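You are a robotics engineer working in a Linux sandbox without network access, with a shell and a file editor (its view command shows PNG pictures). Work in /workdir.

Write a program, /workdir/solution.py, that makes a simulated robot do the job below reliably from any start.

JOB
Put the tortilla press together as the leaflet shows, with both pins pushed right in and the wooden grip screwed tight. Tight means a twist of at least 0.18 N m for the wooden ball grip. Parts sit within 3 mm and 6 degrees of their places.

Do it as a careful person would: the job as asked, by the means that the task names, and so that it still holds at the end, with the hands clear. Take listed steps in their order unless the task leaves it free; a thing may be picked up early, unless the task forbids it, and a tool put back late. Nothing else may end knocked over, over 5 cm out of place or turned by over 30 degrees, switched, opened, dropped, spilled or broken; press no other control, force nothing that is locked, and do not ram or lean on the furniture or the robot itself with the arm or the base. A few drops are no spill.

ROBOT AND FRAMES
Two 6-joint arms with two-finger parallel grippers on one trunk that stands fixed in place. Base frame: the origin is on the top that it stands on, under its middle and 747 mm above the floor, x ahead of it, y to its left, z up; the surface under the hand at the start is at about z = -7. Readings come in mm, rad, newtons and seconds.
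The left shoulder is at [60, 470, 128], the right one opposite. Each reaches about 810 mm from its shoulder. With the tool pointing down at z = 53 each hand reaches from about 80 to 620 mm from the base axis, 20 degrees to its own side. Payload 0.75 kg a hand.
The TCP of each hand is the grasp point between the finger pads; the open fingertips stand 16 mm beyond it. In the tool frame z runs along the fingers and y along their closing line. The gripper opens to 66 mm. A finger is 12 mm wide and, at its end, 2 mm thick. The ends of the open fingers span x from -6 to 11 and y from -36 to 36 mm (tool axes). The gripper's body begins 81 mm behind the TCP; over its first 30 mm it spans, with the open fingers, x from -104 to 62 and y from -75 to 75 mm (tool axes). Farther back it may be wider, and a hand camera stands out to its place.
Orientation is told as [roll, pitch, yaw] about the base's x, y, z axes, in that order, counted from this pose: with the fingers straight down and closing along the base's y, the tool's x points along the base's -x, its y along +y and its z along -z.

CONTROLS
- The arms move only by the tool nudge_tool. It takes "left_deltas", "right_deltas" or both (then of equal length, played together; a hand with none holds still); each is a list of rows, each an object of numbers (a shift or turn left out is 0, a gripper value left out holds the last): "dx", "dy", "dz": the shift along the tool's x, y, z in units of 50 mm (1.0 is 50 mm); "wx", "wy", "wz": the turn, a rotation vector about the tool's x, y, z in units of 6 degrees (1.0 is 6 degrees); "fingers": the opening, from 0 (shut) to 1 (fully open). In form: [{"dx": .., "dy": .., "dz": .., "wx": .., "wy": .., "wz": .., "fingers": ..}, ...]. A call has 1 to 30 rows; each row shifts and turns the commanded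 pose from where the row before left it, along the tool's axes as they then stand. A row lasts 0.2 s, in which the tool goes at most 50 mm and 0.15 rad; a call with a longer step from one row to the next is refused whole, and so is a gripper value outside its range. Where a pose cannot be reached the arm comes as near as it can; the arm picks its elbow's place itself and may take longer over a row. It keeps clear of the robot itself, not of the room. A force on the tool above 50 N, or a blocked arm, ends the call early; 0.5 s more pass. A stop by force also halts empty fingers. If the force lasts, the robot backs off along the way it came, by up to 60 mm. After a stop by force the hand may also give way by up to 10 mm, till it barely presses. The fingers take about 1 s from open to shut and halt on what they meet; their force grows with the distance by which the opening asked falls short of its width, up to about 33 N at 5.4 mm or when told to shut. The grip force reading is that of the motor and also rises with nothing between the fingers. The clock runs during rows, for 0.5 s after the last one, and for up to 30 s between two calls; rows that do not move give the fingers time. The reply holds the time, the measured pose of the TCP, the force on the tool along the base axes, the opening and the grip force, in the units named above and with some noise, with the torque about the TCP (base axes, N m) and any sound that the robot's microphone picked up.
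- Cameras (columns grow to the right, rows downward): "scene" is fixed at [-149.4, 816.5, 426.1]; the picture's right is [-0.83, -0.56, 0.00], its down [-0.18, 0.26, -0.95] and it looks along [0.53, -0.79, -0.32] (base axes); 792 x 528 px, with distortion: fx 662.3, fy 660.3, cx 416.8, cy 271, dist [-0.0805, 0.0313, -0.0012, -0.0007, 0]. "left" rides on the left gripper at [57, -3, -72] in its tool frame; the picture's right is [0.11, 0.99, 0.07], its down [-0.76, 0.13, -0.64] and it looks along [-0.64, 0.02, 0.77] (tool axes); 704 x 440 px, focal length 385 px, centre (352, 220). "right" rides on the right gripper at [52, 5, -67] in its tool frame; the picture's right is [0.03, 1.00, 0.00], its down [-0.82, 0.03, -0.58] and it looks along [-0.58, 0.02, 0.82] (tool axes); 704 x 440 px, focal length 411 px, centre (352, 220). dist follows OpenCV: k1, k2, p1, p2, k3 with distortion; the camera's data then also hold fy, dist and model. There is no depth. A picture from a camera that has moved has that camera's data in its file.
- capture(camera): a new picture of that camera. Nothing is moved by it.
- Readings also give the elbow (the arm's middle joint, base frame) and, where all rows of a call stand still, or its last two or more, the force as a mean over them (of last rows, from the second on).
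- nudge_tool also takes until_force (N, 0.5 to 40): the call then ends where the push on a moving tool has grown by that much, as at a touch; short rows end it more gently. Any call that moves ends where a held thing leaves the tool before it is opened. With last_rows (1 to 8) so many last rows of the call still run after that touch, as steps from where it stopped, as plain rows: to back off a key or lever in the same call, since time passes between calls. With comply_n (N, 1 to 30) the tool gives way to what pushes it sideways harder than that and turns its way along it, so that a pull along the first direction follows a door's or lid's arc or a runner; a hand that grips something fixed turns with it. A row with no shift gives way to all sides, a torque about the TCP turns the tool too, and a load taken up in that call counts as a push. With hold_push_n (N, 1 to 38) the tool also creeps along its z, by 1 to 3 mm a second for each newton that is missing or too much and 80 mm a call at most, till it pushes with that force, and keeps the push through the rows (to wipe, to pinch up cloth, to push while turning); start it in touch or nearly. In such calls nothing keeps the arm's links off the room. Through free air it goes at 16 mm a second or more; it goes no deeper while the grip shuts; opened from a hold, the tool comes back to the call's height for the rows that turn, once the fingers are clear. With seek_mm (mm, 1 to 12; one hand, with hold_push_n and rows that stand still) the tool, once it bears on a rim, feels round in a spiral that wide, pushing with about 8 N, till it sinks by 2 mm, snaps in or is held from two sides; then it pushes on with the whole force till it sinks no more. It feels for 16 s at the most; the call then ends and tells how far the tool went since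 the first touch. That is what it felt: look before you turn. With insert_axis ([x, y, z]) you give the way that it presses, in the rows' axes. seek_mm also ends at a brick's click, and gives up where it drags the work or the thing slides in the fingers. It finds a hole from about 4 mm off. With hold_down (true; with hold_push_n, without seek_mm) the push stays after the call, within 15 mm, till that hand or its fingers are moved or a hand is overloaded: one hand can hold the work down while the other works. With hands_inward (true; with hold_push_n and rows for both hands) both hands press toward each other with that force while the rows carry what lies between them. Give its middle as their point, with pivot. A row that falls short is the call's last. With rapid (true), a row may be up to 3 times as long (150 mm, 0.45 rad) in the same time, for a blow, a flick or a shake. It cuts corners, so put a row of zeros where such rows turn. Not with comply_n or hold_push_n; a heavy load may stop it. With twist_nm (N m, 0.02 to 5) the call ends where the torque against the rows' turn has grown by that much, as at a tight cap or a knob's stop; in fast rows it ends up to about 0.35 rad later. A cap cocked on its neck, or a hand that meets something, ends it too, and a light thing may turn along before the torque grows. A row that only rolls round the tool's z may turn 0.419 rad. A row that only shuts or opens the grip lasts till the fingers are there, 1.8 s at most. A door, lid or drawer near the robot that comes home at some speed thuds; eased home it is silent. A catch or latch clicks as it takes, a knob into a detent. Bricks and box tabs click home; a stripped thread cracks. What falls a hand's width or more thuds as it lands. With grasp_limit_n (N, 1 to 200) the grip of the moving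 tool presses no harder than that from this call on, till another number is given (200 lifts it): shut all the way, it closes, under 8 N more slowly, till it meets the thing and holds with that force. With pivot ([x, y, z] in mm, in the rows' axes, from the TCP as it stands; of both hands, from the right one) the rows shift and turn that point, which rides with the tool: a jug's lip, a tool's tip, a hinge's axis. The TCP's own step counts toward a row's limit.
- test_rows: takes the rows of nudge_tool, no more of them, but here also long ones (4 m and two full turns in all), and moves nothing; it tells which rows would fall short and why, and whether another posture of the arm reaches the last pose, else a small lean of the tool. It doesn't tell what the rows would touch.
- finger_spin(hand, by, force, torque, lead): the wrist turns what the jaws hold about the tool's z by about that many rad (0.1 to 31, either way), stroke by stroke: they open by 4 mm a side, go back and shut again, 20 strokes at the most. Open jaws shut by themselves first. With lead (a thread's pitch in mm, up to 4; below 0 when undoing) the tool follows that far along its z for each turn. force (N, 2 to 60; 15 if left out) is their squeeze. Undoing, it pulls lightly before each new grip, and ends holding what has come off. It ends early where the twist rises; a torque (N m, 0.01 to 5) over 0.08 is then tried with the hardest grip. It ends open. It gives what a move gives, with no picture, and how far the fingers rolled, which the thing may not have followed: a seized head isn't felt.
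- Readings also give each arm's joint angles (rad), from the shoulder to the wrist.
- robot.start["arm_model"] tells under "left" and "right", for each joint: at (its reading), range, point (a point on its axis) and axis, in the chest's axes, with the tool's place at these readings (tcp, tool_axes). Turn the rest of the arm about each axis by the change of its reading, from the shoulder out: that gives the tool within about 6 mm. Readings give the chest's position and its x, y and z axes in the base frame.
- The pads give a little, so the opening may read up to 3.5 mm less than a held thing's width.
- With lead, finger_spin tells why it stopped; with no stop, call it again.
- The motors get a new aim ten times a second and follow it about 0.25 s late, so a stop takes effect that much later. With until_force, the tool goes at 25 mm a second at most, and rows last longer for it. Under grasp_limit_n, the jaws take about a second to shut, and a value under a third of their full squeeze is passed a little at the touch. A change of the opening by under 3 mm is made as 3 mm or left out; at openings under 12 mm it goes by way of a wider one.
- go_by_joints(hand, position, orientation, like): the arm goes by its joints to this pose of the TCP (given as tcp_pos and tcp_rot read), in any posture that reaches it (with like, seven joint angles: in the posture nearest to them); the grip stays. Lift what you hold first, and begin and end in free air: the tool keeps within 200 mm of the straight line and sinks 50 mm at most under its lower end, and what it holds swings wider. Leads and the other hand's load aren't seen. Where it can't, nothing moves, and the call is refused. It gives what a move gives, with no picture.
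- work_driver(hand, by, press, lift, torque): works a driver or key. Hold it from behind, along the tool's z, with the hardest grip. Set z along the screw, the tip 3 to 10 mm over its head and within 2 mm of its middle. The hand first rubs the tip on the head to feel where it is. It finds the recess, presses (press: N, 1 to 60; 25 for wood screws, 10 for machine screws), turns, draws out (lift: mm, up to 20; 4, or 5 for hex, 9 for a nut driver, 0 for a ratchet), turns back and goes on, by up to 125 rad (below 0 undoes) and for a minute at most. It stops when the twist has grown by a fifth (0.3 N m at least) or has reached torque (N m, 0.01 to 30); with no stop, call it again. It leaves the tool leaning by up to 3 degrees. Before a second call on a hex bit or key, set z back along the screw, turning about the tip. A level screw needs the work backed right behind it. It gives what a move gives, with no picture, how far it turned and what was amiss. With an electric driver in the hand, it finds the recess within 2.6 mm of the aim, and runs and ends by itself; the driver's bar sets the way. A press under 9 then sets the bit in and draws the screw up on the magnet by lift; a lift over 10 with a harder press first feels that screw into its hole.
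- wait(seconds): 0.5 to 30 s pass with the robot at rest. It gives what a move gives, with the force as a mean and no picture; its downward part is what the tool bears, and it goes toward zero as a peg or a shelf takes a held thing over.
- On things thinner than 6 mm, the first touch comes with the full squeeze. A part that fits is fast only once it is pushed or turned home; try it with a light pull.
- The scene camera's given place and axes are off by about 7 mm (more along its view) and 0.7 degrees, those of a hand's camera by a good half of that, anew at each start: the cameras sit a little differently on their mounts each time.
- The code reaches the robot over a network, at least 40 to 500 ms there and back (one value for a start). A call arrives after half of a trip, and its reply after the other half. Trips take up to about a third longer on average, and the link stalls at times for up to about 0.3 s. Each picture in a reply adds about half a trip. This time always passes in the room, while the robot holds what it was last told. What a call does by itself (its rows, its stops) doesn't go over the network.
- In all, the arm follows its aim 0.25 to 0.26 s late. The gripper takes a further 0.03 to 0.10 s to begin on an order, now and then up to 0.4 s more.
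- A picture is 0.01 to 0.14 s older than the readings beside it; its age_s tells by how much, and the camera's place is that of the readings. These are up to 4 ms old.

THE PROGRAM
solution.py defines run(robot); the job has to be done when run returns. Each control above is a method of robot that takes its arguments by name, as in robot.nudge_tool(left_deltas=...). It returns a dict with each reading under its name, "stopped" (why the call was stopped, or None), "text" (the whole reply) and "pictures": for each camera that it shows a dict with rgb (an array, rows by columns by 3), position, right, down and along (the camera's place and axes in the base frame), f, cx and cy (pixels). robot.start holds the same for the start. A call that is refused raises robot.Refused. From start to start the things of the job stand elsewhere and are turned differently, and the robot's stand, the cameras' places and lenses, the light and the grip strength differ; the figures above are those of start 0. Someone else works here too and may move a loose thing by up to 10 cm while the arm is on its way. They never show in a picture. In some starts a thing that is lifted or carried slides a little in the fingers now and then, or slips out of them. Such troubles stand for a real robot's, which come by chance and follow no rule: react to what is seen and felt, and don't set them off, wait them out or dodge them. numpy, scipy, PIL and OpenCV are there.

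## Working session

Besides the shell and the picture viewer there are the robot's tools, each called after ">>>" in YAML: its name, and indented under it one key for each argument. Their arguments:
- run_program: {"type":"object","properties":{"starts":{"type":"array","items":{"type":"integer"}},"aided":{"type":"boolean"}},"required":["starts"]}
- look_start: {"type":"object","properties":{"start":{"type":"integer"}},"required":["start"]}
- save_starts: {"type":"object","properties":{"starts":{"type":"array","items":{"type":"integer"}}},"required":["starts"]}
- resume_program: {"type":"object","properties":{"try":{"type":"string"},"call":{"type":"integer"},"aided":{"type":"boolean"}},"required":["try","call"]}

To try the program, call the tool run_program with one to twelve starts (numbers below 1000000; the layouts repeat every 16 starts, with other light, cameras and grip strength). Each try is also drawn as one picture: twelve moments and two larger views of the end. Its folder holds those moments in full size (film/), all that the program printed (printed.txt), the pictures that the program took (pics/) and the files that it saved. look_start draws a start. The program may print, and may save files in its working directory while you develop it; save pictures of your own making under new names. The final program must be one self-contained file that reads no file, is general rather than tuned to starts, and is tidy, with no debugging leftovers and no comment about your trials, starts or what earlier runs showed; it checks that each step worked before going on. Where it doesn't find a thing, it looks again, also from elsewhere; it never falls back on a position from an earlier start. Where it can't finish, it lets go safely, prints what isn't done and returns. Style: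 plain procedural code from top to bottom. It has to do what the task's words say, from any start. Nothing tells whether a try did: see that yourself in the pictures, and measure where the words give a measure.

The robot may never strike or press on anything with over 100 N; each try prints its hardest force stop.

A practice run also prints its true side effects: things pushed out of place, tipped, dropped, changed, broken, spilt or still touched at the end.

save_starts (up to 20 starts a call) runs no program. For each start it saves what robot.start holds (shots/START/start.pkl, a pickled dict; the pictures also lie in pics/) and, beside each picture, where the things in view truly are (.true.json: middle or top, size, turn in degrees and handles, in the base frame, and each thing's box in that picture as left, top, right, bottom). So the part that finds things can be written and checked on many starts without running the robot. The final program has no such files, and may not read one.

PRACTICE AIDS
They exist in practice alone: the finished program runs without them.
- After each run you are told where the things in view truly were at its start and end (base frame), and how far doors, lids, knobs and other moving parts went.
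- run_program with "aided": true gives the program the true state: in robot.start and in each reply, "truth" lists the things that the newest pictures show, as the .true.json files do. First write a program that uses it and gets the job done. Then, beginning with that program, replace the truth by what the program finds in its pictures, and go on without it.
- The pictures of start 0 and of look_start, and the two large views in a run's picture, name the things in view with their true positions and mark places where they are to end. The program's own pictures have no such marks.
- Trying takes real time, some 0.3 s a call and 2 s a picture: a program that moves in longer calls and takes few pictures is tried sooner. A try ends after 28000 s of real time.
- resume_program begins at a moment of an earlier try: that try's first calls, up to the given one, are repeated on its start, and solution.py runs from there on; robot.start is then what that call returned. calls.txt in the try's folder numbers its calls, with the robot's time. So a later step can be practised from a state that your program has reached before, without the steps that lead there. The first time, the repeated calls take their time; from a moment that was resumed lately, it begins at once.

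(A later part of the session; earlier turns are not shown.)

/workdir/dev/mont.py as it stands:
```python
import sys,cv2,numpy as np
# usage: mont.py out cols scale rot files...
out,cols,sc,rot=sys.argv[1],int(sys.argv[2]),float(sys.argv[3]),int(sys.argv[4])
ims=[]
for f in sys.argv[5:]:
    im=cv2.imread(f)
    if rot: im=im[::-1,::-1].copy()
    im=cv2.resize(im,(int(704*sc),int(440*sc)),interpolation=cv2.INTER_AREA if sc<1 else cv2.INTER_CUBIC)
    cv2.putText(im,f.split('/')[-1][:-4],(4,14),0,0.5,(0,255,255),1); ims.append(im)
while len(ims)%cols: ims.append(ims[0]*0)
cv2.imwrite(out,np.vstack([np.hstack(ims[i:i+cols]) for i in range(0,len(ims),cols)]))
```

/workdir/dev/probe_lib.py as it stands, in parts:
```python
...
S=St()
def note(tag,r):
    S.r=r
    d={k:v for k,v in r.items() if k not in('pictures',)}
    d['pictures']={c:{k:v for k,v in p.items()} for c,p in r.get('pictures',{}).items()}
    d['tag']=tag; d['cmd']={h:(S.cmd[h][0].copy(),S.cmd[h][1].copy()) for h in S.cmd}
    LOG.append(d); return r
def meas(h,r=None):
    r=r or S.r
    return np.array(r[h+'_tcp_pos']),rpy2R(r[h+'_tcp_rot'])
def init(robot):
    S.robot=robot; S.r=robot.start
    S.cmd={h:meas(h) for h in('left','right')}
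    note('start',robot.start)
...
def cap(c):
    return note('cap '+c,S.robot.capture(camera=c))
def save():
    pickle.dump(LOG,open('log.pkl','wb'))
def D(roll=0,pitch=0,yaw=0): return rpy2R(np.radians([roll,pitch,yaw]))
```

View /tmp/m.png

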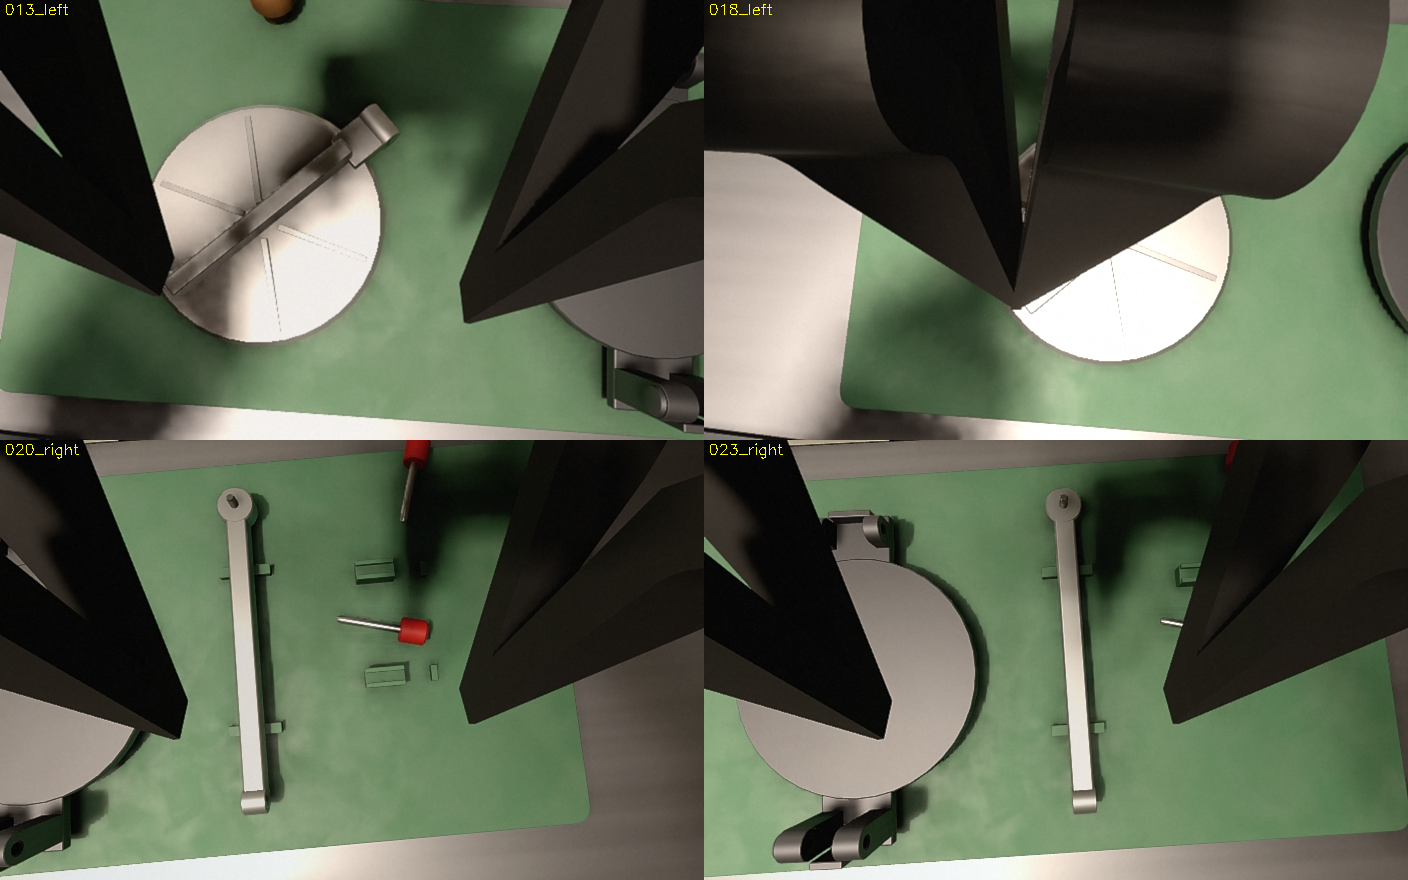

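```bash
cd /workdir; cat >> dev/probe_lib.py <<'E'
def Rx(a): c,s=np.cos(a),np.sin(a); return np.array([[1,0,0],[0,c,-s],[0,s,c]])
def Ry(a): c,s=np.cos(a),np.sin(a); return np.array([[c,0,s],[0,1,0],[-s,0,c]])
def Rz(a): c,s=np.cos(a),np.sin(a); return np.array([[c,-s,0],[s,c,0],[0,0,1]])
SH={'left':np.array([60,470,128.]),'right':np.array([60,-470,128.])}
LO=np.array([-3.054,-1.815,0.2,-3.054,-1.83,-3.054]);HI=np.array([3.054,1.2217,3.1,3.054,2.199,3.054])
def fk(h,q):
    A=Rz(q[0]);B=A@Ry(q[1]);C=B@Ry(q[2]);R=C@Rz(q[3])@Ry(q[4])@Rz(q[5])
    return SH[h]+B@[59.55,0,300]+C[:,2]*300+R[:,2]*199.8,R
def ik(h,p,R,margin=0.05):
    w=np.array(p)-R[:,2]*199.8-SH[h]; q1=np.arctan2(w[1],w[0]); r=np.hypot(w[0],w[1]); d=np.hypot(r,w[2])
    a=np.hypot(59.55,300);off=np.arctan2(59.55,300)
    c=(d*d-a*a-9e4)/(2*a*300)
    if abs(c)>1: return None
    e=np.arccos(c);q3=e+off;q2=np.arctan2(r,w[2])-np.arctan2(300*np.sin(e),a+300*c)-off
    M=(Rz(q1)@Ry(q2+q3)).T@R
    q=np.array([q1,q2,q3,np.arctan2(M[1,2],M[0,2]),np.arccos(np.clip(M[2,2],-1,1)),np.arctan2(M[2,1],-M[2,0])])
    if margin is not None and (np.any(q<LO+margin) or np.any(q>HI-margin) or q3<0.45): return None
    return q
def camtool(h):
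    s=S.robot.start;p=s['pictures'][h];pm,R=meas(h,s)
    return R.T@(p['position']-pm),R.T@np.array([p['right'],p['down'],p['along']]).T
def viewpose(h,target,az,el,dist,off=10):
    # camera looks along azimuth az, el degrees below horizontal
    c,Rc=camtool(h)
    v=Rc@np.array([0,-np.sin(np.radians(off)),np.cos(np.radians(off))])
    ang=np.degrees(np.arctan2(-v[0],v[2]))
    R=D(0,ang-(90-el),az)
    return np.array(target)-R@(c+dist*v),R
def lowest(p,R):
    pts=np.array([[x,y,z] for x,y,z in[(-6,36,16),(11,36,16),(-6,-36,16),(11,-36,16),(62,75,-81),(62,-75,-81),(-104,75,-81),(-104,-75,-81),(75,0,-60)]])
    return (pts@R.T+p)[:,2].min()
def jmove(h,p,R,fingers=None,still=0,rate=1.0,**kw):
    q0=ik(h,*S.cmd[h],None);q1=ik(h,p,R)
    if q1 is None: print('no ik',h,p); return None
    n=1
    while True:
        P=[fk(h,q0+(q1-q0)*i/n) for i in range(n+1)]
        if all(np.linalg.norm(a[0]-b[0])<45*rate and Rot.from_matrix(a[1].T@b[1]).magnitude()<0.14*rate for a,b in zip(P,P[1:])):break
        n+=1
    rows=[]
    for a,b in zip(P,P[1:]):
        d=a[1].T@(b[0]-a[0])/50;w=np.degrees(Rot.from_matrix(a[1].T@b[1]).as_rotvec())/6
        row=dict(zip(['dx','dy','dz','wx','wy','wz'],map(float,[*d,*w])))
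        if fingers is not None: row['fingers']=fingers
        rows.append(row)
    rows+=[{}]*still
    S.cmd[h]=(np.array(p,float),R)
    for i in range(0,len(rows),30):
        r=note(('move ' if i+30>=len(rows) else 'part ')+h,S.robot.nudge_tool(**{h+'_deltas':rows[i:i+30]},**kw))
        ex=[l for l in r['text'].split('\n') if not l.startswith(('left_','right_','chest','t:')) and 'allow a turn' not in l]
        if ex: print(ex)
    return r
E
cat dev/probe_lib.py > solution.py; cat >> solution.py <<'E'
def run(robot):
    init(robot)
    try:
        T={}
        for t in robot.start['truth']: T.setdefault(t['name'],[]).append(t)
        def loc(n,v,i=0):
            t=T[n][i]; return np.array(t['centre'])+Rz(np.radians(t['yaw']))@v
        B='tortilla press base'
        plan={'right':[(loc(B,[0,0,0]),[(60,80,260),(100,55,260)]),
              (loc(B,[0,98,5]),[(100,20,150),(100,45,150),(55,40,150),(10,40,150),(10,70,150),(140,45,150),(100,80,150)]),
              (loc(B,[0,-98,15]),[(100,15,160),(100,45,150),(55,40,150),(140,40,150),(190,45,150),(100,80,150),(10,60,150)]),
              (loc('press lever',[0,0,0]),[(100,80,220),(100,40,230)]),
              (loc('press lever',[0,98,0]),[(100,80,140),(100,30,150)]),
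              (loc('press lever',[0,-98,0]),[(100,80,140),(100,30,150)]),
              (loc('hinge pin',[0,0,0]),[(10,85,140),(10,40,150)]),
              (loc('hinge pin',[0,0,0],1),[(110,85,140)])],
              'left':[(loc('wooden ball grip',[0,0,0]),[(0,20,170),(0,50,150),(0,85,150)]),
              (loc('press top plate',[0,0,0]),[(-60,80,240),(-60,40,240)]),
              (loc('press top plate',[0,80,0]),[(-60,25,160),(-60,80,150),(-20,45,150),(-120,45,150)]),
              (loc('press top plate',[0,-80,0]),[(-60,25,160),(-120,45,150)]),
              (loc(B,[0,98,5]),[(-80,20,150),(-80,50,150),(-40,45,150)]),
              (loc(B,[0,-98,15]),[(-80,15,160),(-80,50,150),(-40,45,150)]),
              (loc(B,[0,0,0]),[(-80,55,260),(-80,25,260)])]}
        for h in plan:
            home=S.cmd[h]
            for tg,vs in plan[h]:
                for v in vs:
                    p,R=viewpose(h,tg,*v)
                    if ik(h,p,R) is None or lowest(p,R)<45: print('skip',h,tg,v,lowest(p,R)); continue
                    up=S.cmd[h][0].copy();up[2]=max(up[2],120)
                    jmove(h,up,S.cmd[h][1])
                    up=p.copy();up[2]=max(up[2],120)
                    jmove(h,up,R)
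                    jmove(h,p,R,still=3);cap(h)
            up=S.cmd[h][0].copy();up[2]=max(up[2],150)
            jmove(h,up,S.cmd[h][1]);jmove(h,*home)
    finally: save()
E
```

```text
(no output)
```

>>> run_program:
  starts: [0]
  aided: true

```text
start 0: the program ran to its end; ended at 260 s after 164 calls; force stops 0; side effects: none; picture: runs/004_start0/film.png
truly, at the start (base frame, mm): tortilla press base middle [298.0, -46.0, 34.0], turned -80.0 degrees; press top plate middle [251.0, 152.0, 15.0], turned 121.0 degrees; hinge pin middle [330.0, -316.0, 17.0], turned -80.0 degrees; press lever middle [335.0, -199.0, 22.0], turned 102.0 degrees; hinge pin middle [422.0, -388.0, 11.0], turned -157.0 degrees; wooden ball grip middle [351.0, 332.0, 20.0], turned -158.0 degrees; green drying board middle [313.0, -43.0, 5.0], turned -80.0 degrees
truly, at the end (base frame, mm): tortilla press base middle [298.0, -46.0, 34.0], turned -80.0 degrees; press top plate middle [251.0, 152.0, 15.0], turned 121.0 degrees; hinge pin middle [330.0, -316.0, 17.0], turned -80.0 degrees; press lever middle [335.0, -199.0, 22.0], turned 102.0 degrees; hinge pin middle [422.0, -388.0, 11.0], turned -157.0 degrees; wooden ball grip middle [351.0, 332.0, 20.0], turned -158.0 degrees; green drying board middle [313.0, -43.0, 5.0], turned -80.0 degrees
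skip right [394.5111598  -28.98247859  39.        ] (100, 80, 150) 90.78465370582143
skip left [351. 332.  20.] (0, 20, 170) 40.11041931020145
skip left [182.42661594 110.79695401  15.        ] (-60, 25, 160) 36.77745865205739
skip left [319.57338406 193.20304599  15.        ] (-60, 25, 160) 36.77745865205739
```

```bash
cd /workdir; p=runs/004_start0/pics; F=($(ls $p/*.png | grep -v /000_)); echo ${#F[@]}; python3 dev/mont.py /tmp/m.png 3 0.8 1 ${F[@]:0:15}
```

```text
40
```

View /tmp/m.png

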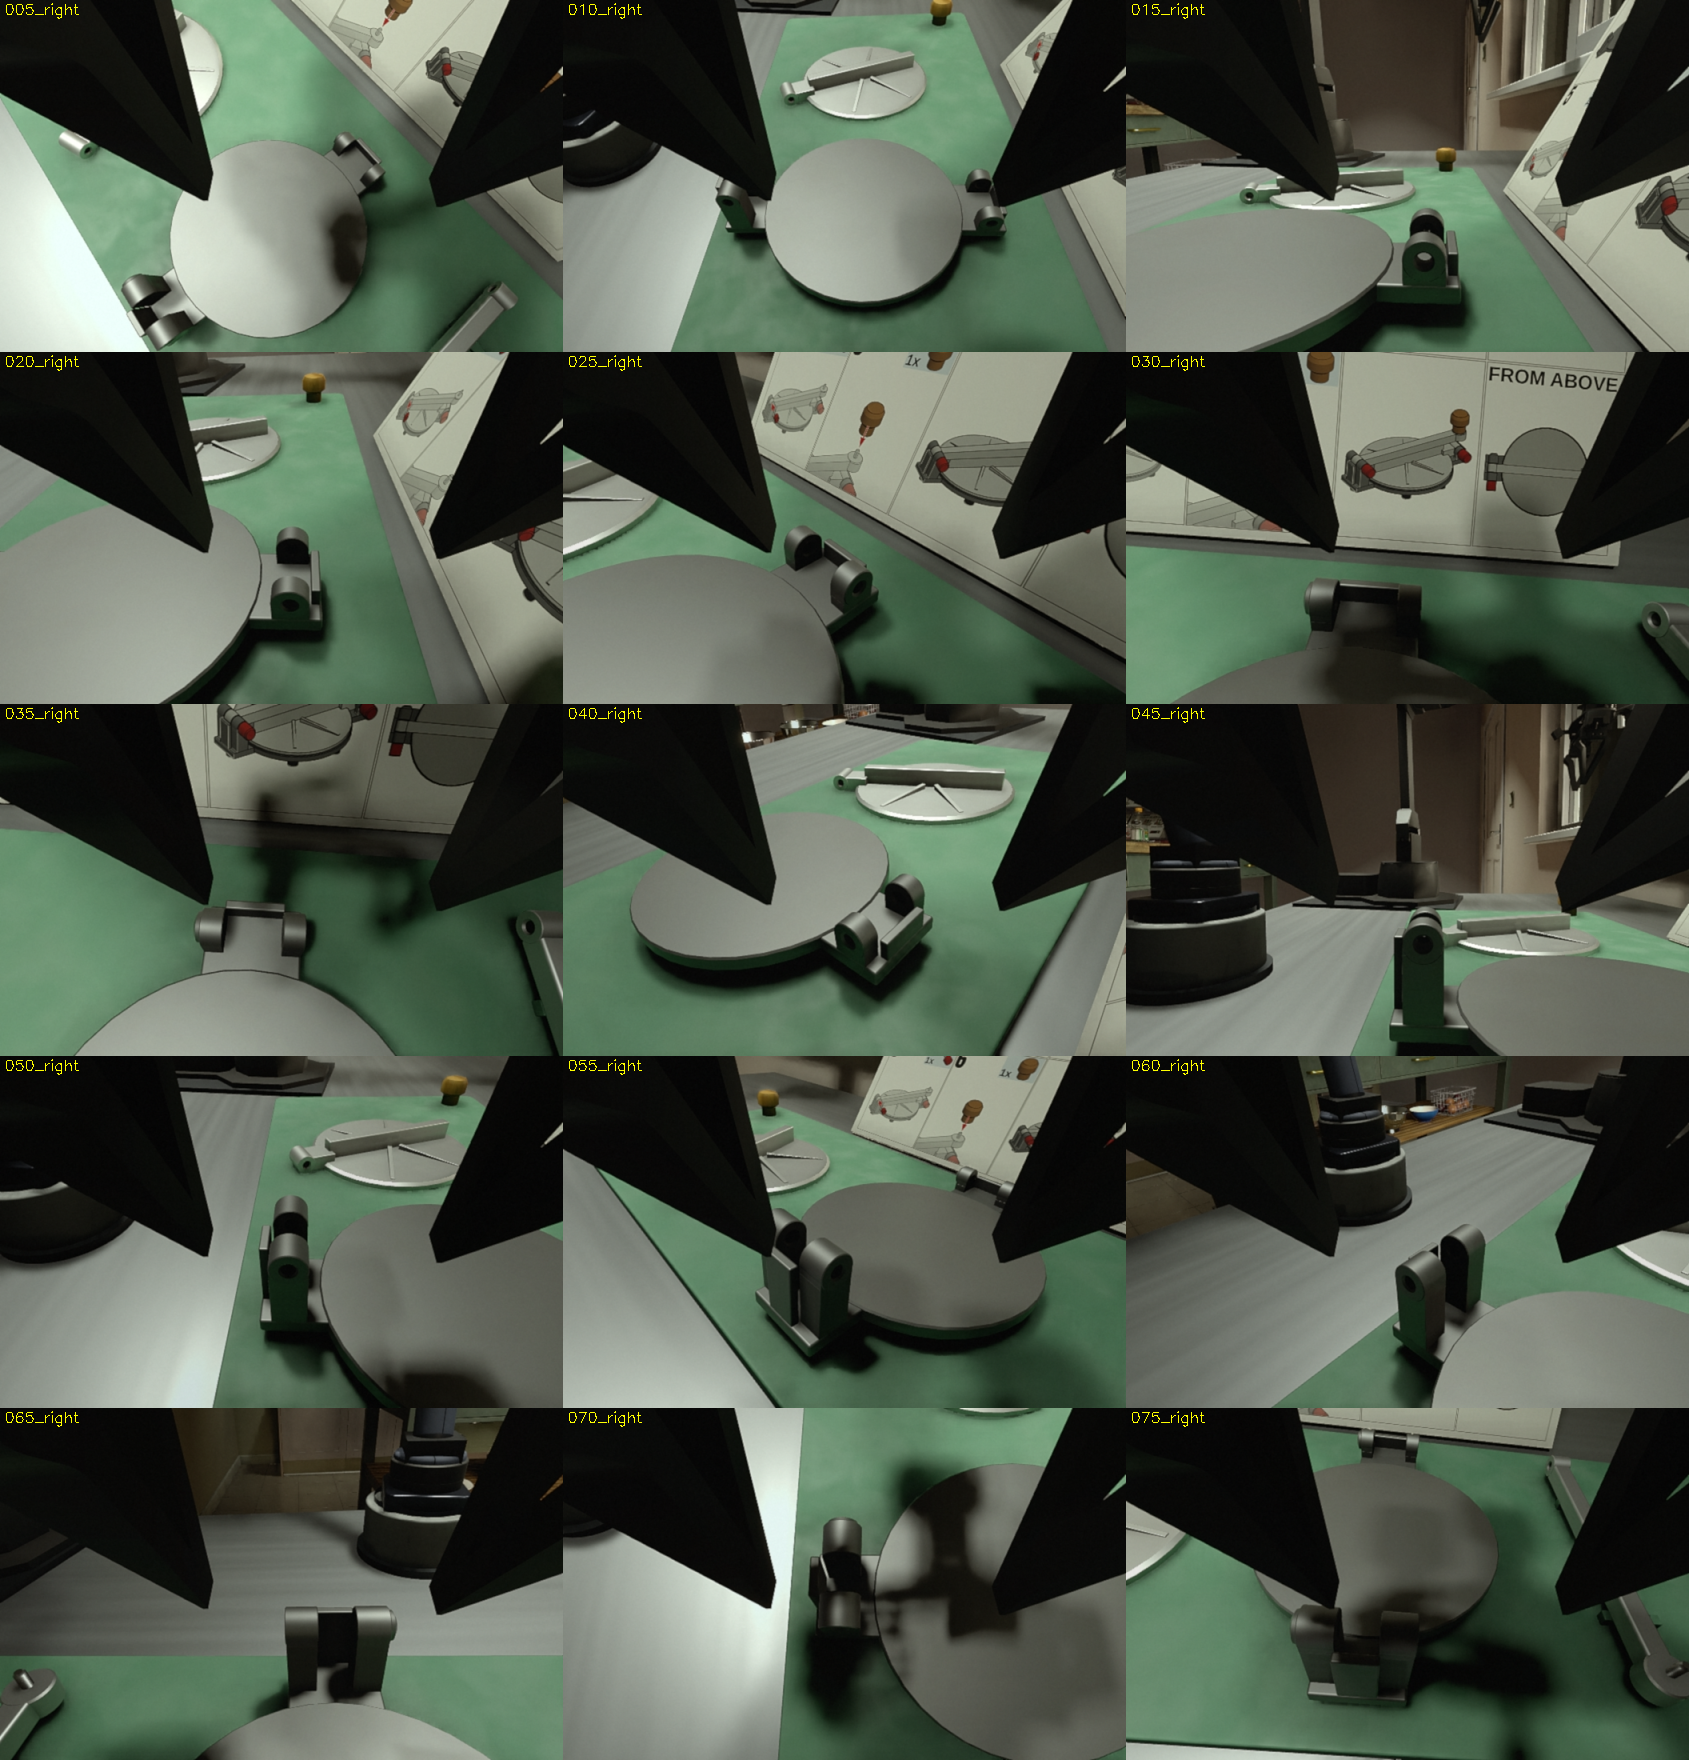

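```bash
cd /workdir; p=runs/004_start0/pics; F=($(ls $p/*.png | grep -v /000_)); python3 dev/mont.py /tmp/m.png 3 0.75 1 ${F[@]:15:12};  python3 dev/mont.py /tmp/m2.png 3 0.75 1 ${F[@]:28:12}
```

```text
(no output)
```

View /tmp/m.png

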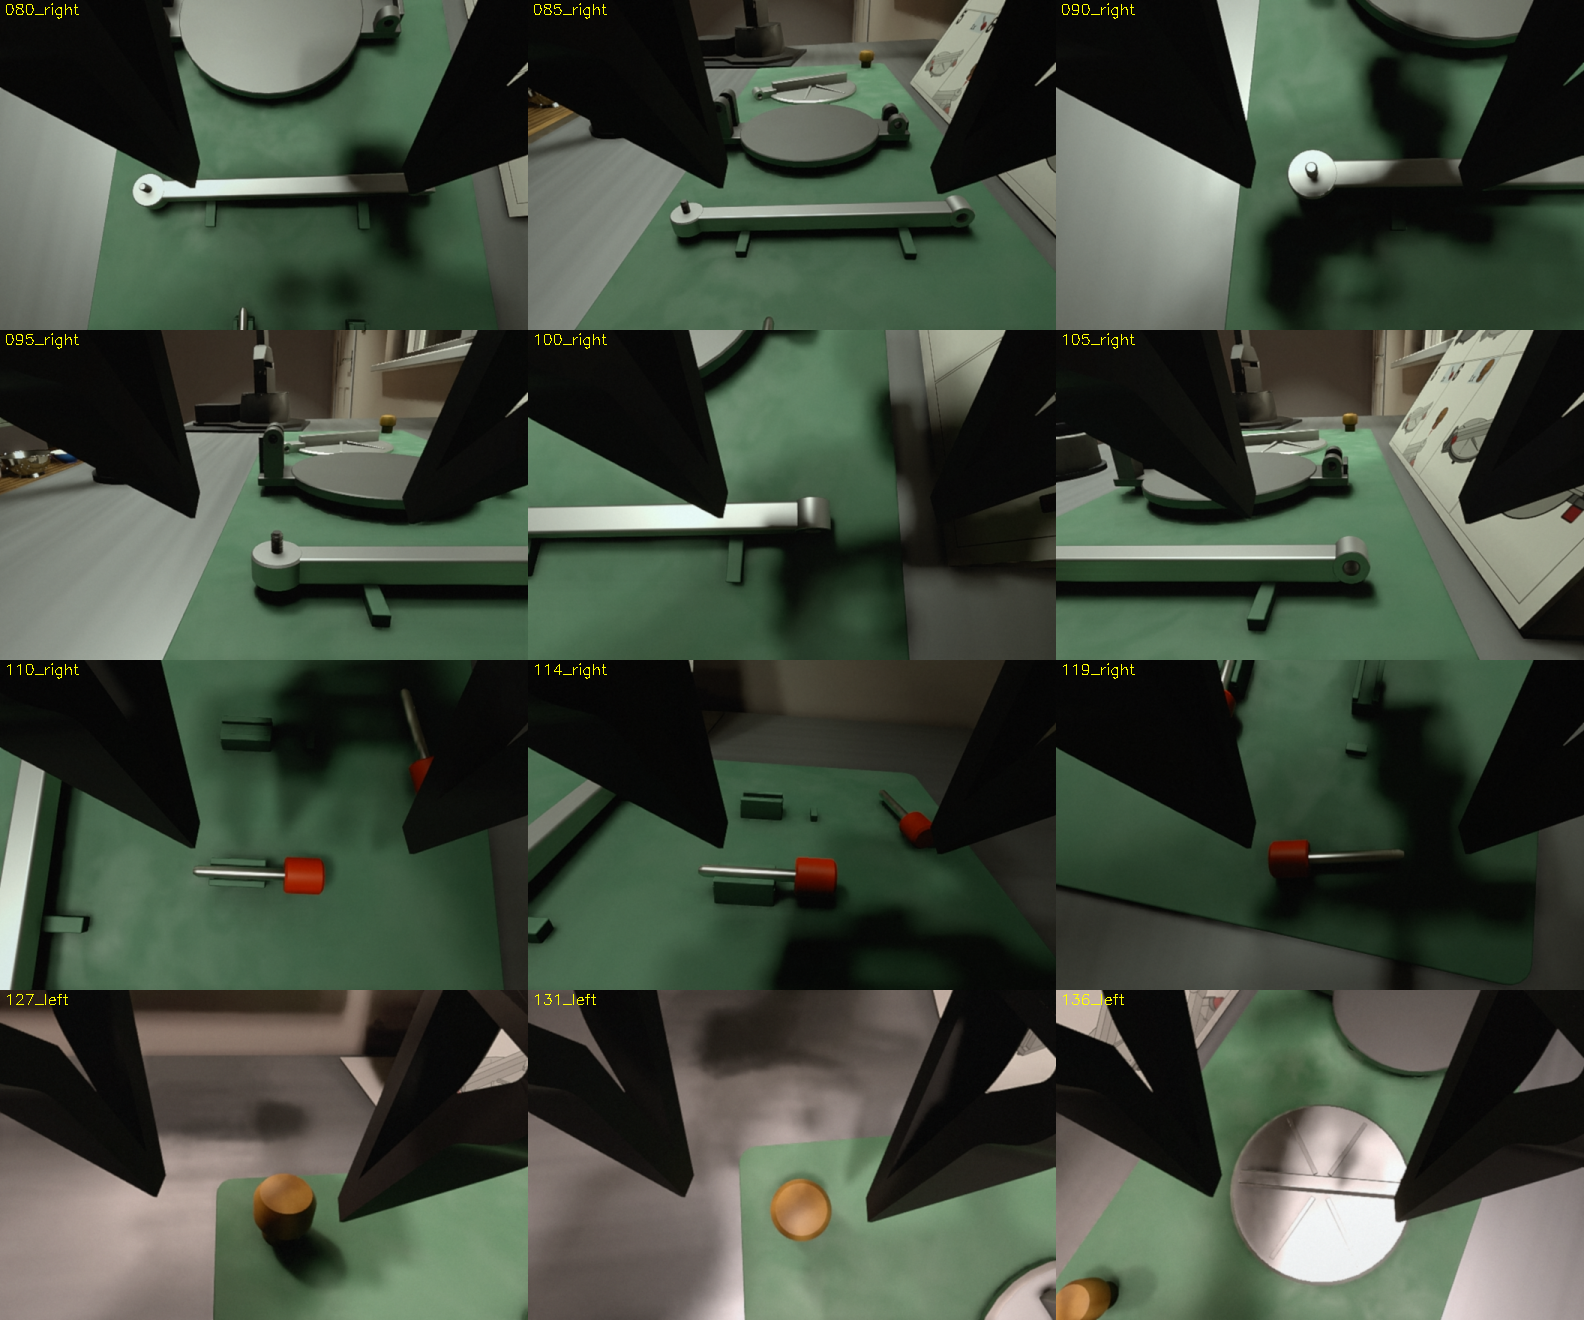

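View /tmp/m2.png

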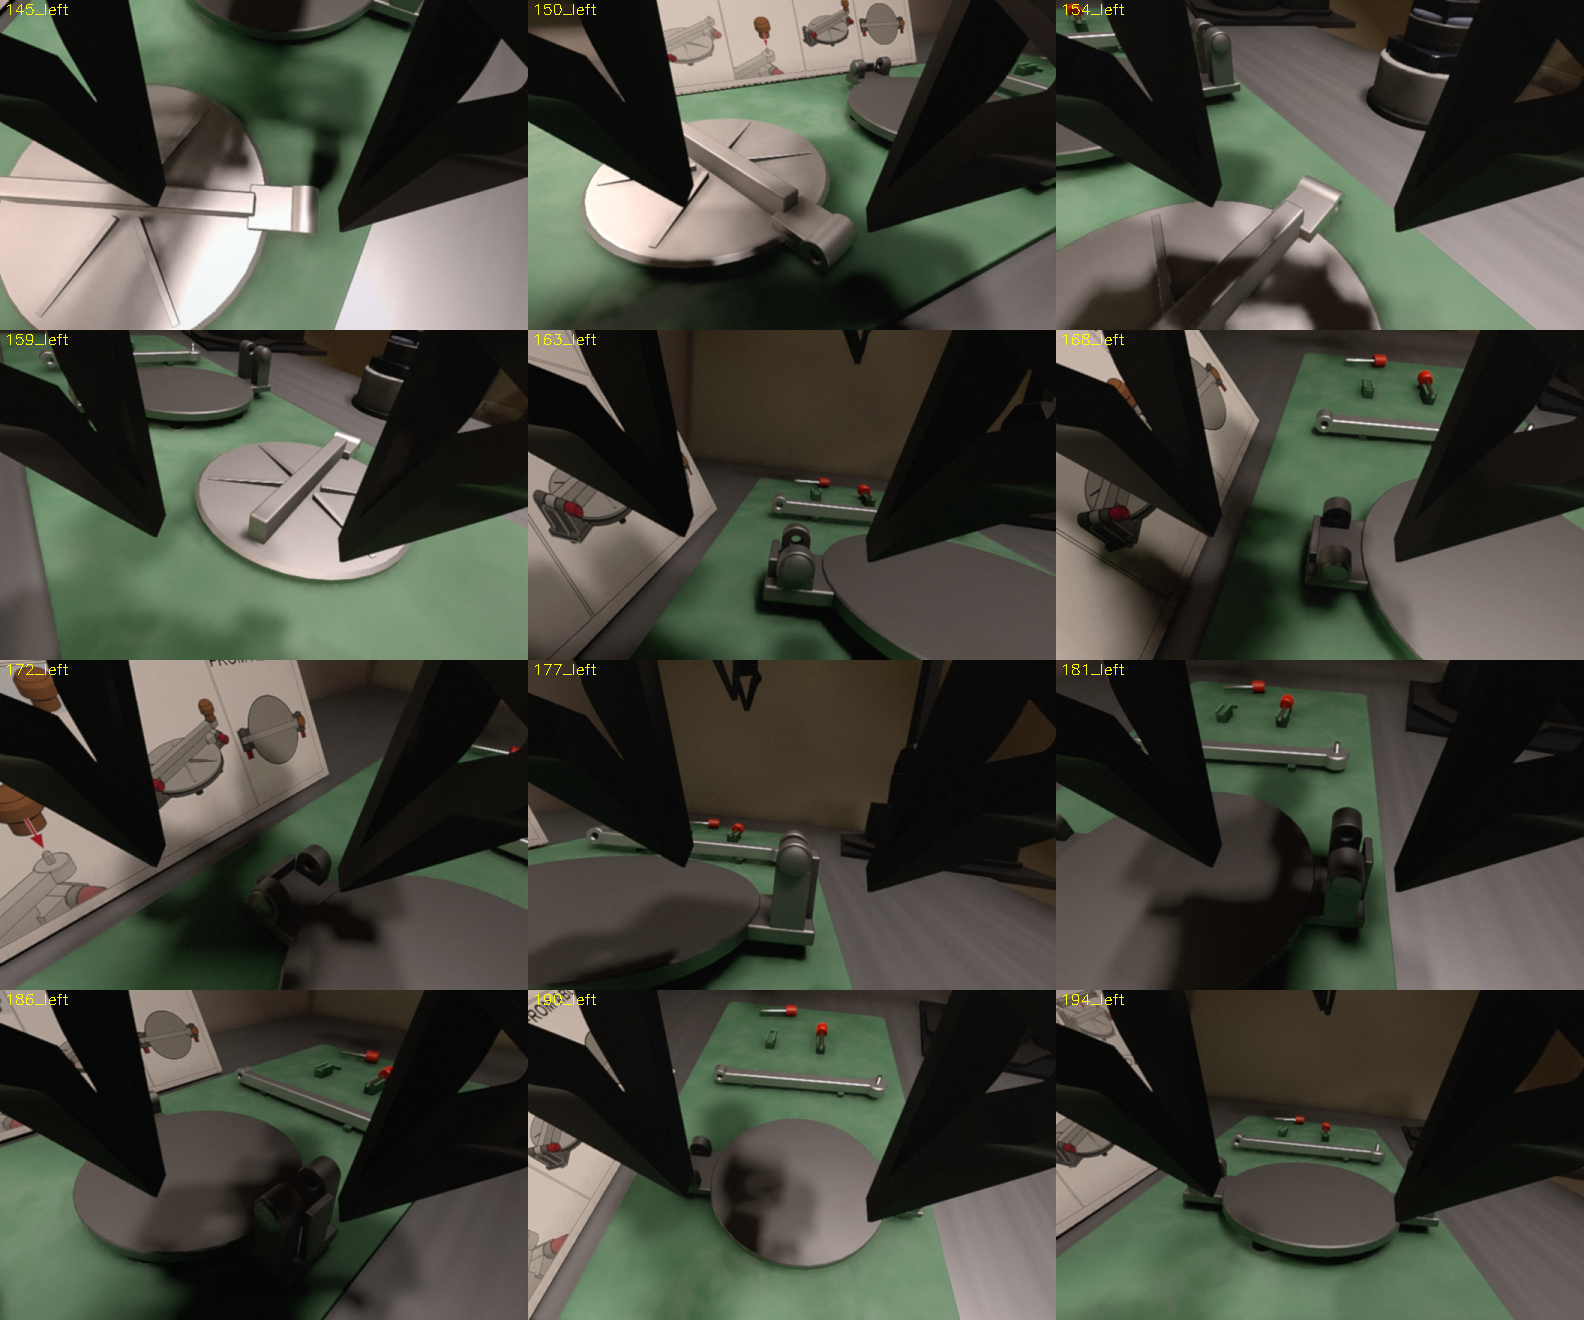

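```bash
cd /workdir
cat > dev/crop.py <<'E'
import sys,cv2,numpy as np
# crop.py out cols half zoom file:x:y ... (x,y in the turned picture)
out,cols,hf,z=sys.argv[1],int(sys.argv[2]),int(sys.argv[3]),float(sys.argv[4]);ims=[]
for a in sys.argv[5:]:
    f,x,y=a.split(':');im=cv2.imread(f)[::-1,::-1]
    c=cv2.getRectSubPix(np.ascontiguousarray(im),(2*hf,2*hf),(int(x)-.5,int(y)-.5)).astype(np.float32)
    c=np.log(c+8);c=(c-c.min())/(np.percentile(c,99.5)-c.min())*255
    ims.append(cv2.resize(c,None,fx=z,fy=z,interpolation=cv2.INTER_CUBIC).clip(0,255).astype(np.uint8))
while len(ims)%cols: ims.append(ims[0]*0)
cv2.imwrite(out,np.vstack([np.hstack(ims[i:i+cols]) for i in range(0,len(ims),cols)]))
E
p=runs/004_start0/pics; python3 dev/crop.py /tmp/m.png 3 80 3 $p/015_right.png:370:320 $p/045_right.png:370:330 $p/065_right.png:420:315 $p/035_right.png:315:290 $p/105_right.png:370:310 $p/177_left.png:350:305
```

```text
(no output)
```

View /tmp/m.png

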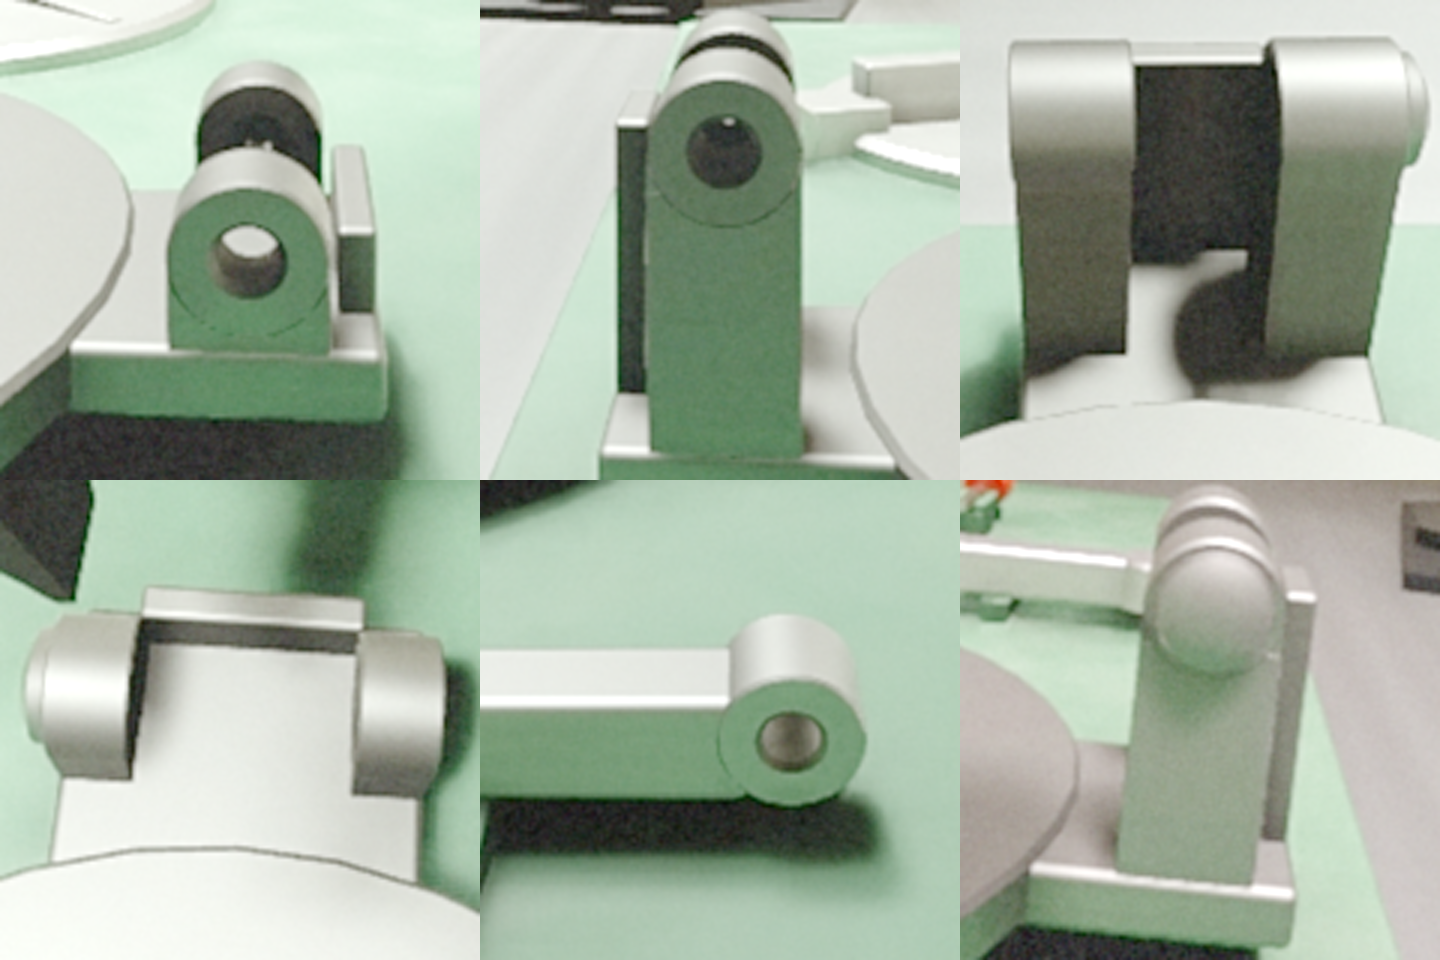

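```bash
cd /workdir; cat > /tmp/f.py <<'E'
import sys; sys.path.insert(0,'dev')
from probe_lib import *
np.set_printoptions(precision=1,suppress=True,linewidth=170)
L=pickle.load(open('runs/004_start0/log.pkl','rb'))
for h in['right','left']:
  prev=None;k=0
  for d in L:
    if d['tag'] in('move '+h,'start'):
        qc=ik(h,*d['cmd'][h],None);qm=ik(h,*meas(h,d),None)
        qr=np.delete(np.array(d[h+'_joint angles']),2)*(np.array([-1,1,1,-1,1,-1]) if h=='left' else 1)
        if prev is not None and k<(32 if h=='right' else 10): print(h[0],'dq',((qc-prev)*1e3).round().astype(int),'err',(qm-qc)*1e3,'rd',(qr-qm)*1e3,d[h+'_ft_force']);k+=1
        prev=qc
E
python3 /tmp/f.py
```

```text
r dq [0 0 0 0 0 0] err [-0.5 -0.8  0.9 -0.  -0.1 -0.5] rd [-0.9  1.8  0.2  1.1 -0.2 -1.8] [-0.2, 0.1, 0.0]
r dq [  834   813 -1066    -1   501  -211] err [  7.3  26.9 -47.4 -12.8 -24.5   5.6] rd [ 0.1 -2.4  4.4  0.5 -1.6 -1.3] [-7.6, -12.8, -11.5]
r dq [0 0 0 0 0 0] err [  6.6  26.8 -48.  -15.3 -28.8   3.8] rd [ 0.7  0.7 -2.1  1.   0.8 -0.5] [-8.3, -12.9, -10.8]
r dq [0 0 0 0 0 0] err [  6.6  26.8 -48.  -15.3 -28.8   3.8] rd [ 0.7  0.7 -2.1  1.   0.8 -0.5] [-8.3, -13.7, -10.9]
r dq [-184 -540  925  135 -757 -901] err [  6.7  17.6 -10.8 -15.6  12.7  11.1] rd [ 2.   0.  -0.9 -1.   0.5  0.9] [2.7, 4.6, 1.6]
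r dq [0 0 0 0 0 0] err [  7.1  16.8  -8.4 -15.6  11.   11.3] rd [ 1.6 -0.2  0.7 -1.  -0.8 -1.3] [2.7, 4.4, 1.8]
r dq [0 0 0 0 0 0] err [  7.1  16.8  -8.4 -15.6  11.   11.3] rd [ 1.6 -0.2  0.7 -1.  -0.8 -1.3] [2.5, 5.1, 0.7]
r dq [-272  242   69  735 -370 -679] err [ -0.8   4.4 -10.8 -14.9   1.6   0.2] rd [ 0.5  0.1  0.  -2.1  0.   0.7] [-0.1, 0.4, 1.3]
r dq [   0   58   50   58  -67 -102] err [-0.6  6.1 -9.1 -9.8 -3.6 -3.9] rd [ 0.3 -0.4  0.1 -1.1  0.6 -0.7] [0.0, 0.6, 1.8]
r dq [  0 -58 -50 -58  67 102] err [ -0.9  32.2   8.7  -0.6 -12.4 -19. ] rd [ 0.6 -1.6 -0.5 -2.4 -2.   1. ] [-0.1, -0.3, -2.6]
r dq [ 178  110 -343 -566  217  525] err [-2.   0.4  9.4 -1.2 -3.4 -5.8] rd [ 0.   1.8 -3.1 -1.7  3.2  0.3] [-5.0, -4.3, -1.0]
r dq [  0  15  43   7 -55 -19] err [ -1.8   4.8 -17.8 -11.5   9.8   6.6] rd [-0.2  0.5 -2.  -0.4  1.2 -0.3] [-0.2, 0.6, 2.8]
r dq [  0 -15 -43  -7  55  19] err [-2.4 18.7  6.4 -6.2 -0.2 -6.7] rd [ 0.5  1.5 -0.  -1.7  1.1  1.2] [-1.3, -1.4, -1.3]
r dq [ 131 -215  367 -265 -401  975] err [ -4.9  22.5  -8.3  -3.7   9.6 -11.6] rd [ 1.2 -0.6 -0.2 -3.   0.3  1.5] [3.4, 3.8, -1.2]
r dq [  0  27  41   3 -68  -4] err [-5.4 -0.5 -5.  -9.8 11.9 -6. ] rd [-0.3  0.9 -0.9 -0.6  0.8  1.6] [-1.1, -2.4, 0.4]
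r dq [  0 -27 -41  -3  68   4] err [-5.1 25.8 -0.3 -9.6 11.  -7.3] rd [-0.6 -0.9  0.8 -2.2  0.9  2.2] [0.3, 0.1, -3.0]
r dq [ 194  108 -168 -424  250 1145] err [ -5.4   1.5   6.9  -3.3   4.5 -10.1] rd [-0.8 -0.4  0.1  2.8 -0.3 -2.4] [-2.2, -4.5, -0.6]
r dq [  0  23  43 -15 -61  29] err [ -5.3   2.5 -11.5  -4.2  10.  -11.4] rd [-0.9  0.6  1.2  2.7 -0.6 -2.6] [0.1, 0.0, 2.2]
r dq [  0 -23 -43  15  61 -29] err [-4.8 25.   4.4 -9.3  6.5  4.6] rd [ 0.6 -0.9  0.6 -0.1 -0.2 -1.1] [1.0, -0.9, -2.6]
r dq [-194  409 -772  448  673 -331] err [  3.8  11.6  -7.  -17.2   8.8  13. ] rd [ 0.7  1.3 -0.7  0.3  1.1 -1.5] [-6.2, -6.4, -2.2]
r dq [  0  -7  53   0 -46  -3] err [  3.6  27.9 -30.  -11.2  16.9   7.7] rd [ 0.9  1.9 -3.2 -1.2  1.5 -2.3] [2.4, 3.3, 1.6]
r dq [  0   7 -53   0  46   3] err [  4.5  16.  -21.3 -12.7  15.9   4. ] rd [ 0.   1.9 -4.4  1.8  3.  -1.5] [-6.4, -8.8, -1.0]
r dq [ -151    38   -35   282   -34 -2387] err [  7.4  15.9 -24.  -14.8  11.6  17.5] rd [-0.5 -3.1  7.8 -1.4 -5.4 -0.8] [2.2, 1.1, 0.1]
r dq [  0 -10  85  -3 -71 -26] err [  6.9  29.9 -17.8  -8.8   6.9  14.6] rd [-0.  -0.6  0.5 -0.8  0.3  0.5] [7.4, 7.4, 0.4]
r dq [  0  10 -85   3  71  26] err [  6.2  11.5  -5.9 -13.    3.8  -1.1] rd [-0.3  1.4 -1.4  0.8  2.4 -0.3] [-6.6, -5.8, -1.7]
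r dq [  51 -962 1720  855 -980 -167] err [-11.1  10.7  -6.6 -19.1   1.3   3.3] rd [ 1.1  0.8  0.5  1.8 -0.7 -1.3] [3.1, 2.2, -1.0]
r dq [   0   83   44  141  -38 -186] err [-10.6  -7.2  -4.5 -19.8  -1.3   8. ] rd [ 0.7  1.9 -0.6 -2.5  0.6 -0.1] [0.3, 0.5, 3.1]
r dq [   0  -83  -44 -141   38  186] err [-11.2  17.3  15.5   1.8  -6.  -25.4] rd [ 1.2 -0.8  0.4 -2.1 -0.3  1.4] [0.3, 0.0, -2.9]
r dq [ 284  150 -408 -933  186 1023] err [-0.6  0.4 13.8 -6.3 -7.1 -1.3] rd [-0.1  0.   0.4 -2.  -0.5  1.5] [-2.8, -3.6, -1.1]
r dq [  0  13  19   7 -32 -11] err [  1.9  -3.6   0.1 -24.9  -3.3  21.4] rd [-0.7  1.6 -0.3  1.7  0.4 -3. ] [0.7, 0.6, 3.2]
r dq [  0 -13 -19  -7  32  11] err [  2.8  10.   14.1 -22.2  -6.7  11.7] rd [-1.5 -0.5  0.2  1.9  0.1 -4.5] [-0.8, -1.7, -1.5]
r dq [ 241 -109  156 -488 -185 1298] err [ -3.7  21.6  -9.6 -13.4  10.2   1.8] rd [ 0.6  0.7  0.6 -0.7  1.2  0. ] [1.3, 4.2, 1.0]
l dq [0 0 0 0 0 0] err [-0.6  0.7 -0.7  1.   0.1 -0.5] rd [0.2 0.9 0.1 0.  0.4 1.1] [0.9, 0.7, 0.4]
l dq [-533 -170  592  103 -596 -578] err [ 8.1 10.  -8.2  8.1  3.4  3.6] rd [ 0.1  0.9  0.1 -1.3  0.4  3. ] [3.1, -1.3, 0.0]
l dq [   0   80   94   14 -173  -24] err [  6.9 -11.1  -1.8  10.2   4.9   1.3] rd [ 1.3  0.2  0.6 -2.8  0.6  2.5] [0.1, 0.0, 2.7]
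l dq [  0 -80 -94 -14 173  24] err [  7.2   5.   14.5  13.   -1.2 -10.4] rd [-1.  -1.1  0.4 -1.2 -0.   1. ] [0.6, 0.6, -2.9]
l dq [ 195  461 -500 -244  602  265] err [ -5.6  -3.4   7.1  12.5  -7.1 -10.4] rd [ 0.7  0.2  0.1 -0.8  0.2  0.5] [-4.1, 0.9, -0.7]
l dq [   0   53   66    0 -118   16] err [ -6.2  -7.5  -8.7  10.    2.2 -11.3] rd [ 1.3  0.6 -0.1 -0.1  0.5  1. ] [0.8, -0.7, 1.8]
l dq [  0 -53 -66   0 118 -16] err [ -3.1  21.1   9.4   9.7 -12.7   5.4] rd [-0.8 -0.3  0.8 -0.   0.8  0.7] [0.5, 1.0, -3.1]
l dq [-686   20 -207  148  121  340] err [ -3.3   8.   14.1  10.3  -5.  -17.6] rd [-1.  -0.6  0.9 -0.4  0.2  1.1] [-2.2, 4.1, -1.3]
l dq [0 0 0 0 0 0] err [ -3.4   8.5  12.4  12.3  -3.8 -17.4] rd [-0.9 -1.1  0.6 -0.4 -0.   0.9] [-2.4, 3.5, -1.6]
l dq [0 0 0 0 0 0] err [ -3.4   8.5  12.4  12.3  -3.8 -17.4] rd [-0.9 -1.1  0.6 -0.4 -0.   0.9] [-1.9, 3.7, -3.0]
```

```bash
cd /workdir; cat dev/probe_lib.py > solution.py; cat >> solution.py <<'E'
def run(robot):
    init(robot)
    try:
        h='right';p=np.array([400,-60,120.]);R=D(0,-25,90)
        jmove(h,p,R)
        for k in range(2): jmove(h,p,R)
        for ax in range(3):
            for s in [2]*8+[-2]*16+[2]*8:
                p=p.copy();p[ax]+=s;jmove(h,p,R)
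        q=ik(h,p,R)
        for j in range(6):
            for s in [1]*5+[-1]*10+[1]*5:
                q=q.copy();q[j]+=s*(0.004 if j==0 else 0.008);jmove(h,*fk(h,q))
        jmove(h,[300,-330,150],D(0,20,0))
        for h,y in(('right',-330),('left',400)):
            jmove(h,[230,y,130],D(0,25,0))
            for f in(1,0.75,0.5,0.25,0.0):
                jmove(h,*S.cmd[h],fingers=f,still=4);cap(h)
    finally: save()
E
```

```text
(no output)
```

>>> run_program:
  starts: [0]
  aided: true

```text
start 0: the program ran to its end; ended at 294 s after 242 calls; force stops 0; side effects: none; picture: runs/005_start0/film.png
truly, at the start (base frame, mm): tortilla press base middle [298.0, -46.0, 34.0], turned -80.0 degrees; press top plate middle [251.0, 152.0, 15.0], turned 121.0 degrees; hinge pin middle [330.0, -316.0, 17.0], turned -80.0 degrees; press lever middle [335.0, -199.0, 22.0], turned 102.0 degrees; hinge pin middle [422.0, -388.0, 11.0], turned -157.0 degrees; wooden ball grip middle [351.0, 332.0, 20.0], turned -158.0 degrees; green drying board middle [313.0, -43.0, 5.0], turned -80.0 degrees
truly, at the end (base frame, mm): tortilla press base middle [298.0, -46.0, 34.0], turned -80.0 degrees; press top plate middle [251.0, 152.0, 15.0], turned 121.0 degrees; hinge pin middle [330.0, -316.0, 17.0], turned -80.0 degrees; press lever middle [335.0, -199.0, 22.0], turned 102.0 degrees; wooden ball grip middle [351.0, 332.0, 20.0], turned -158.0 degrees; green drying board middle [313.0, -43.0, 5.0], turned -80.0 degrees
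```

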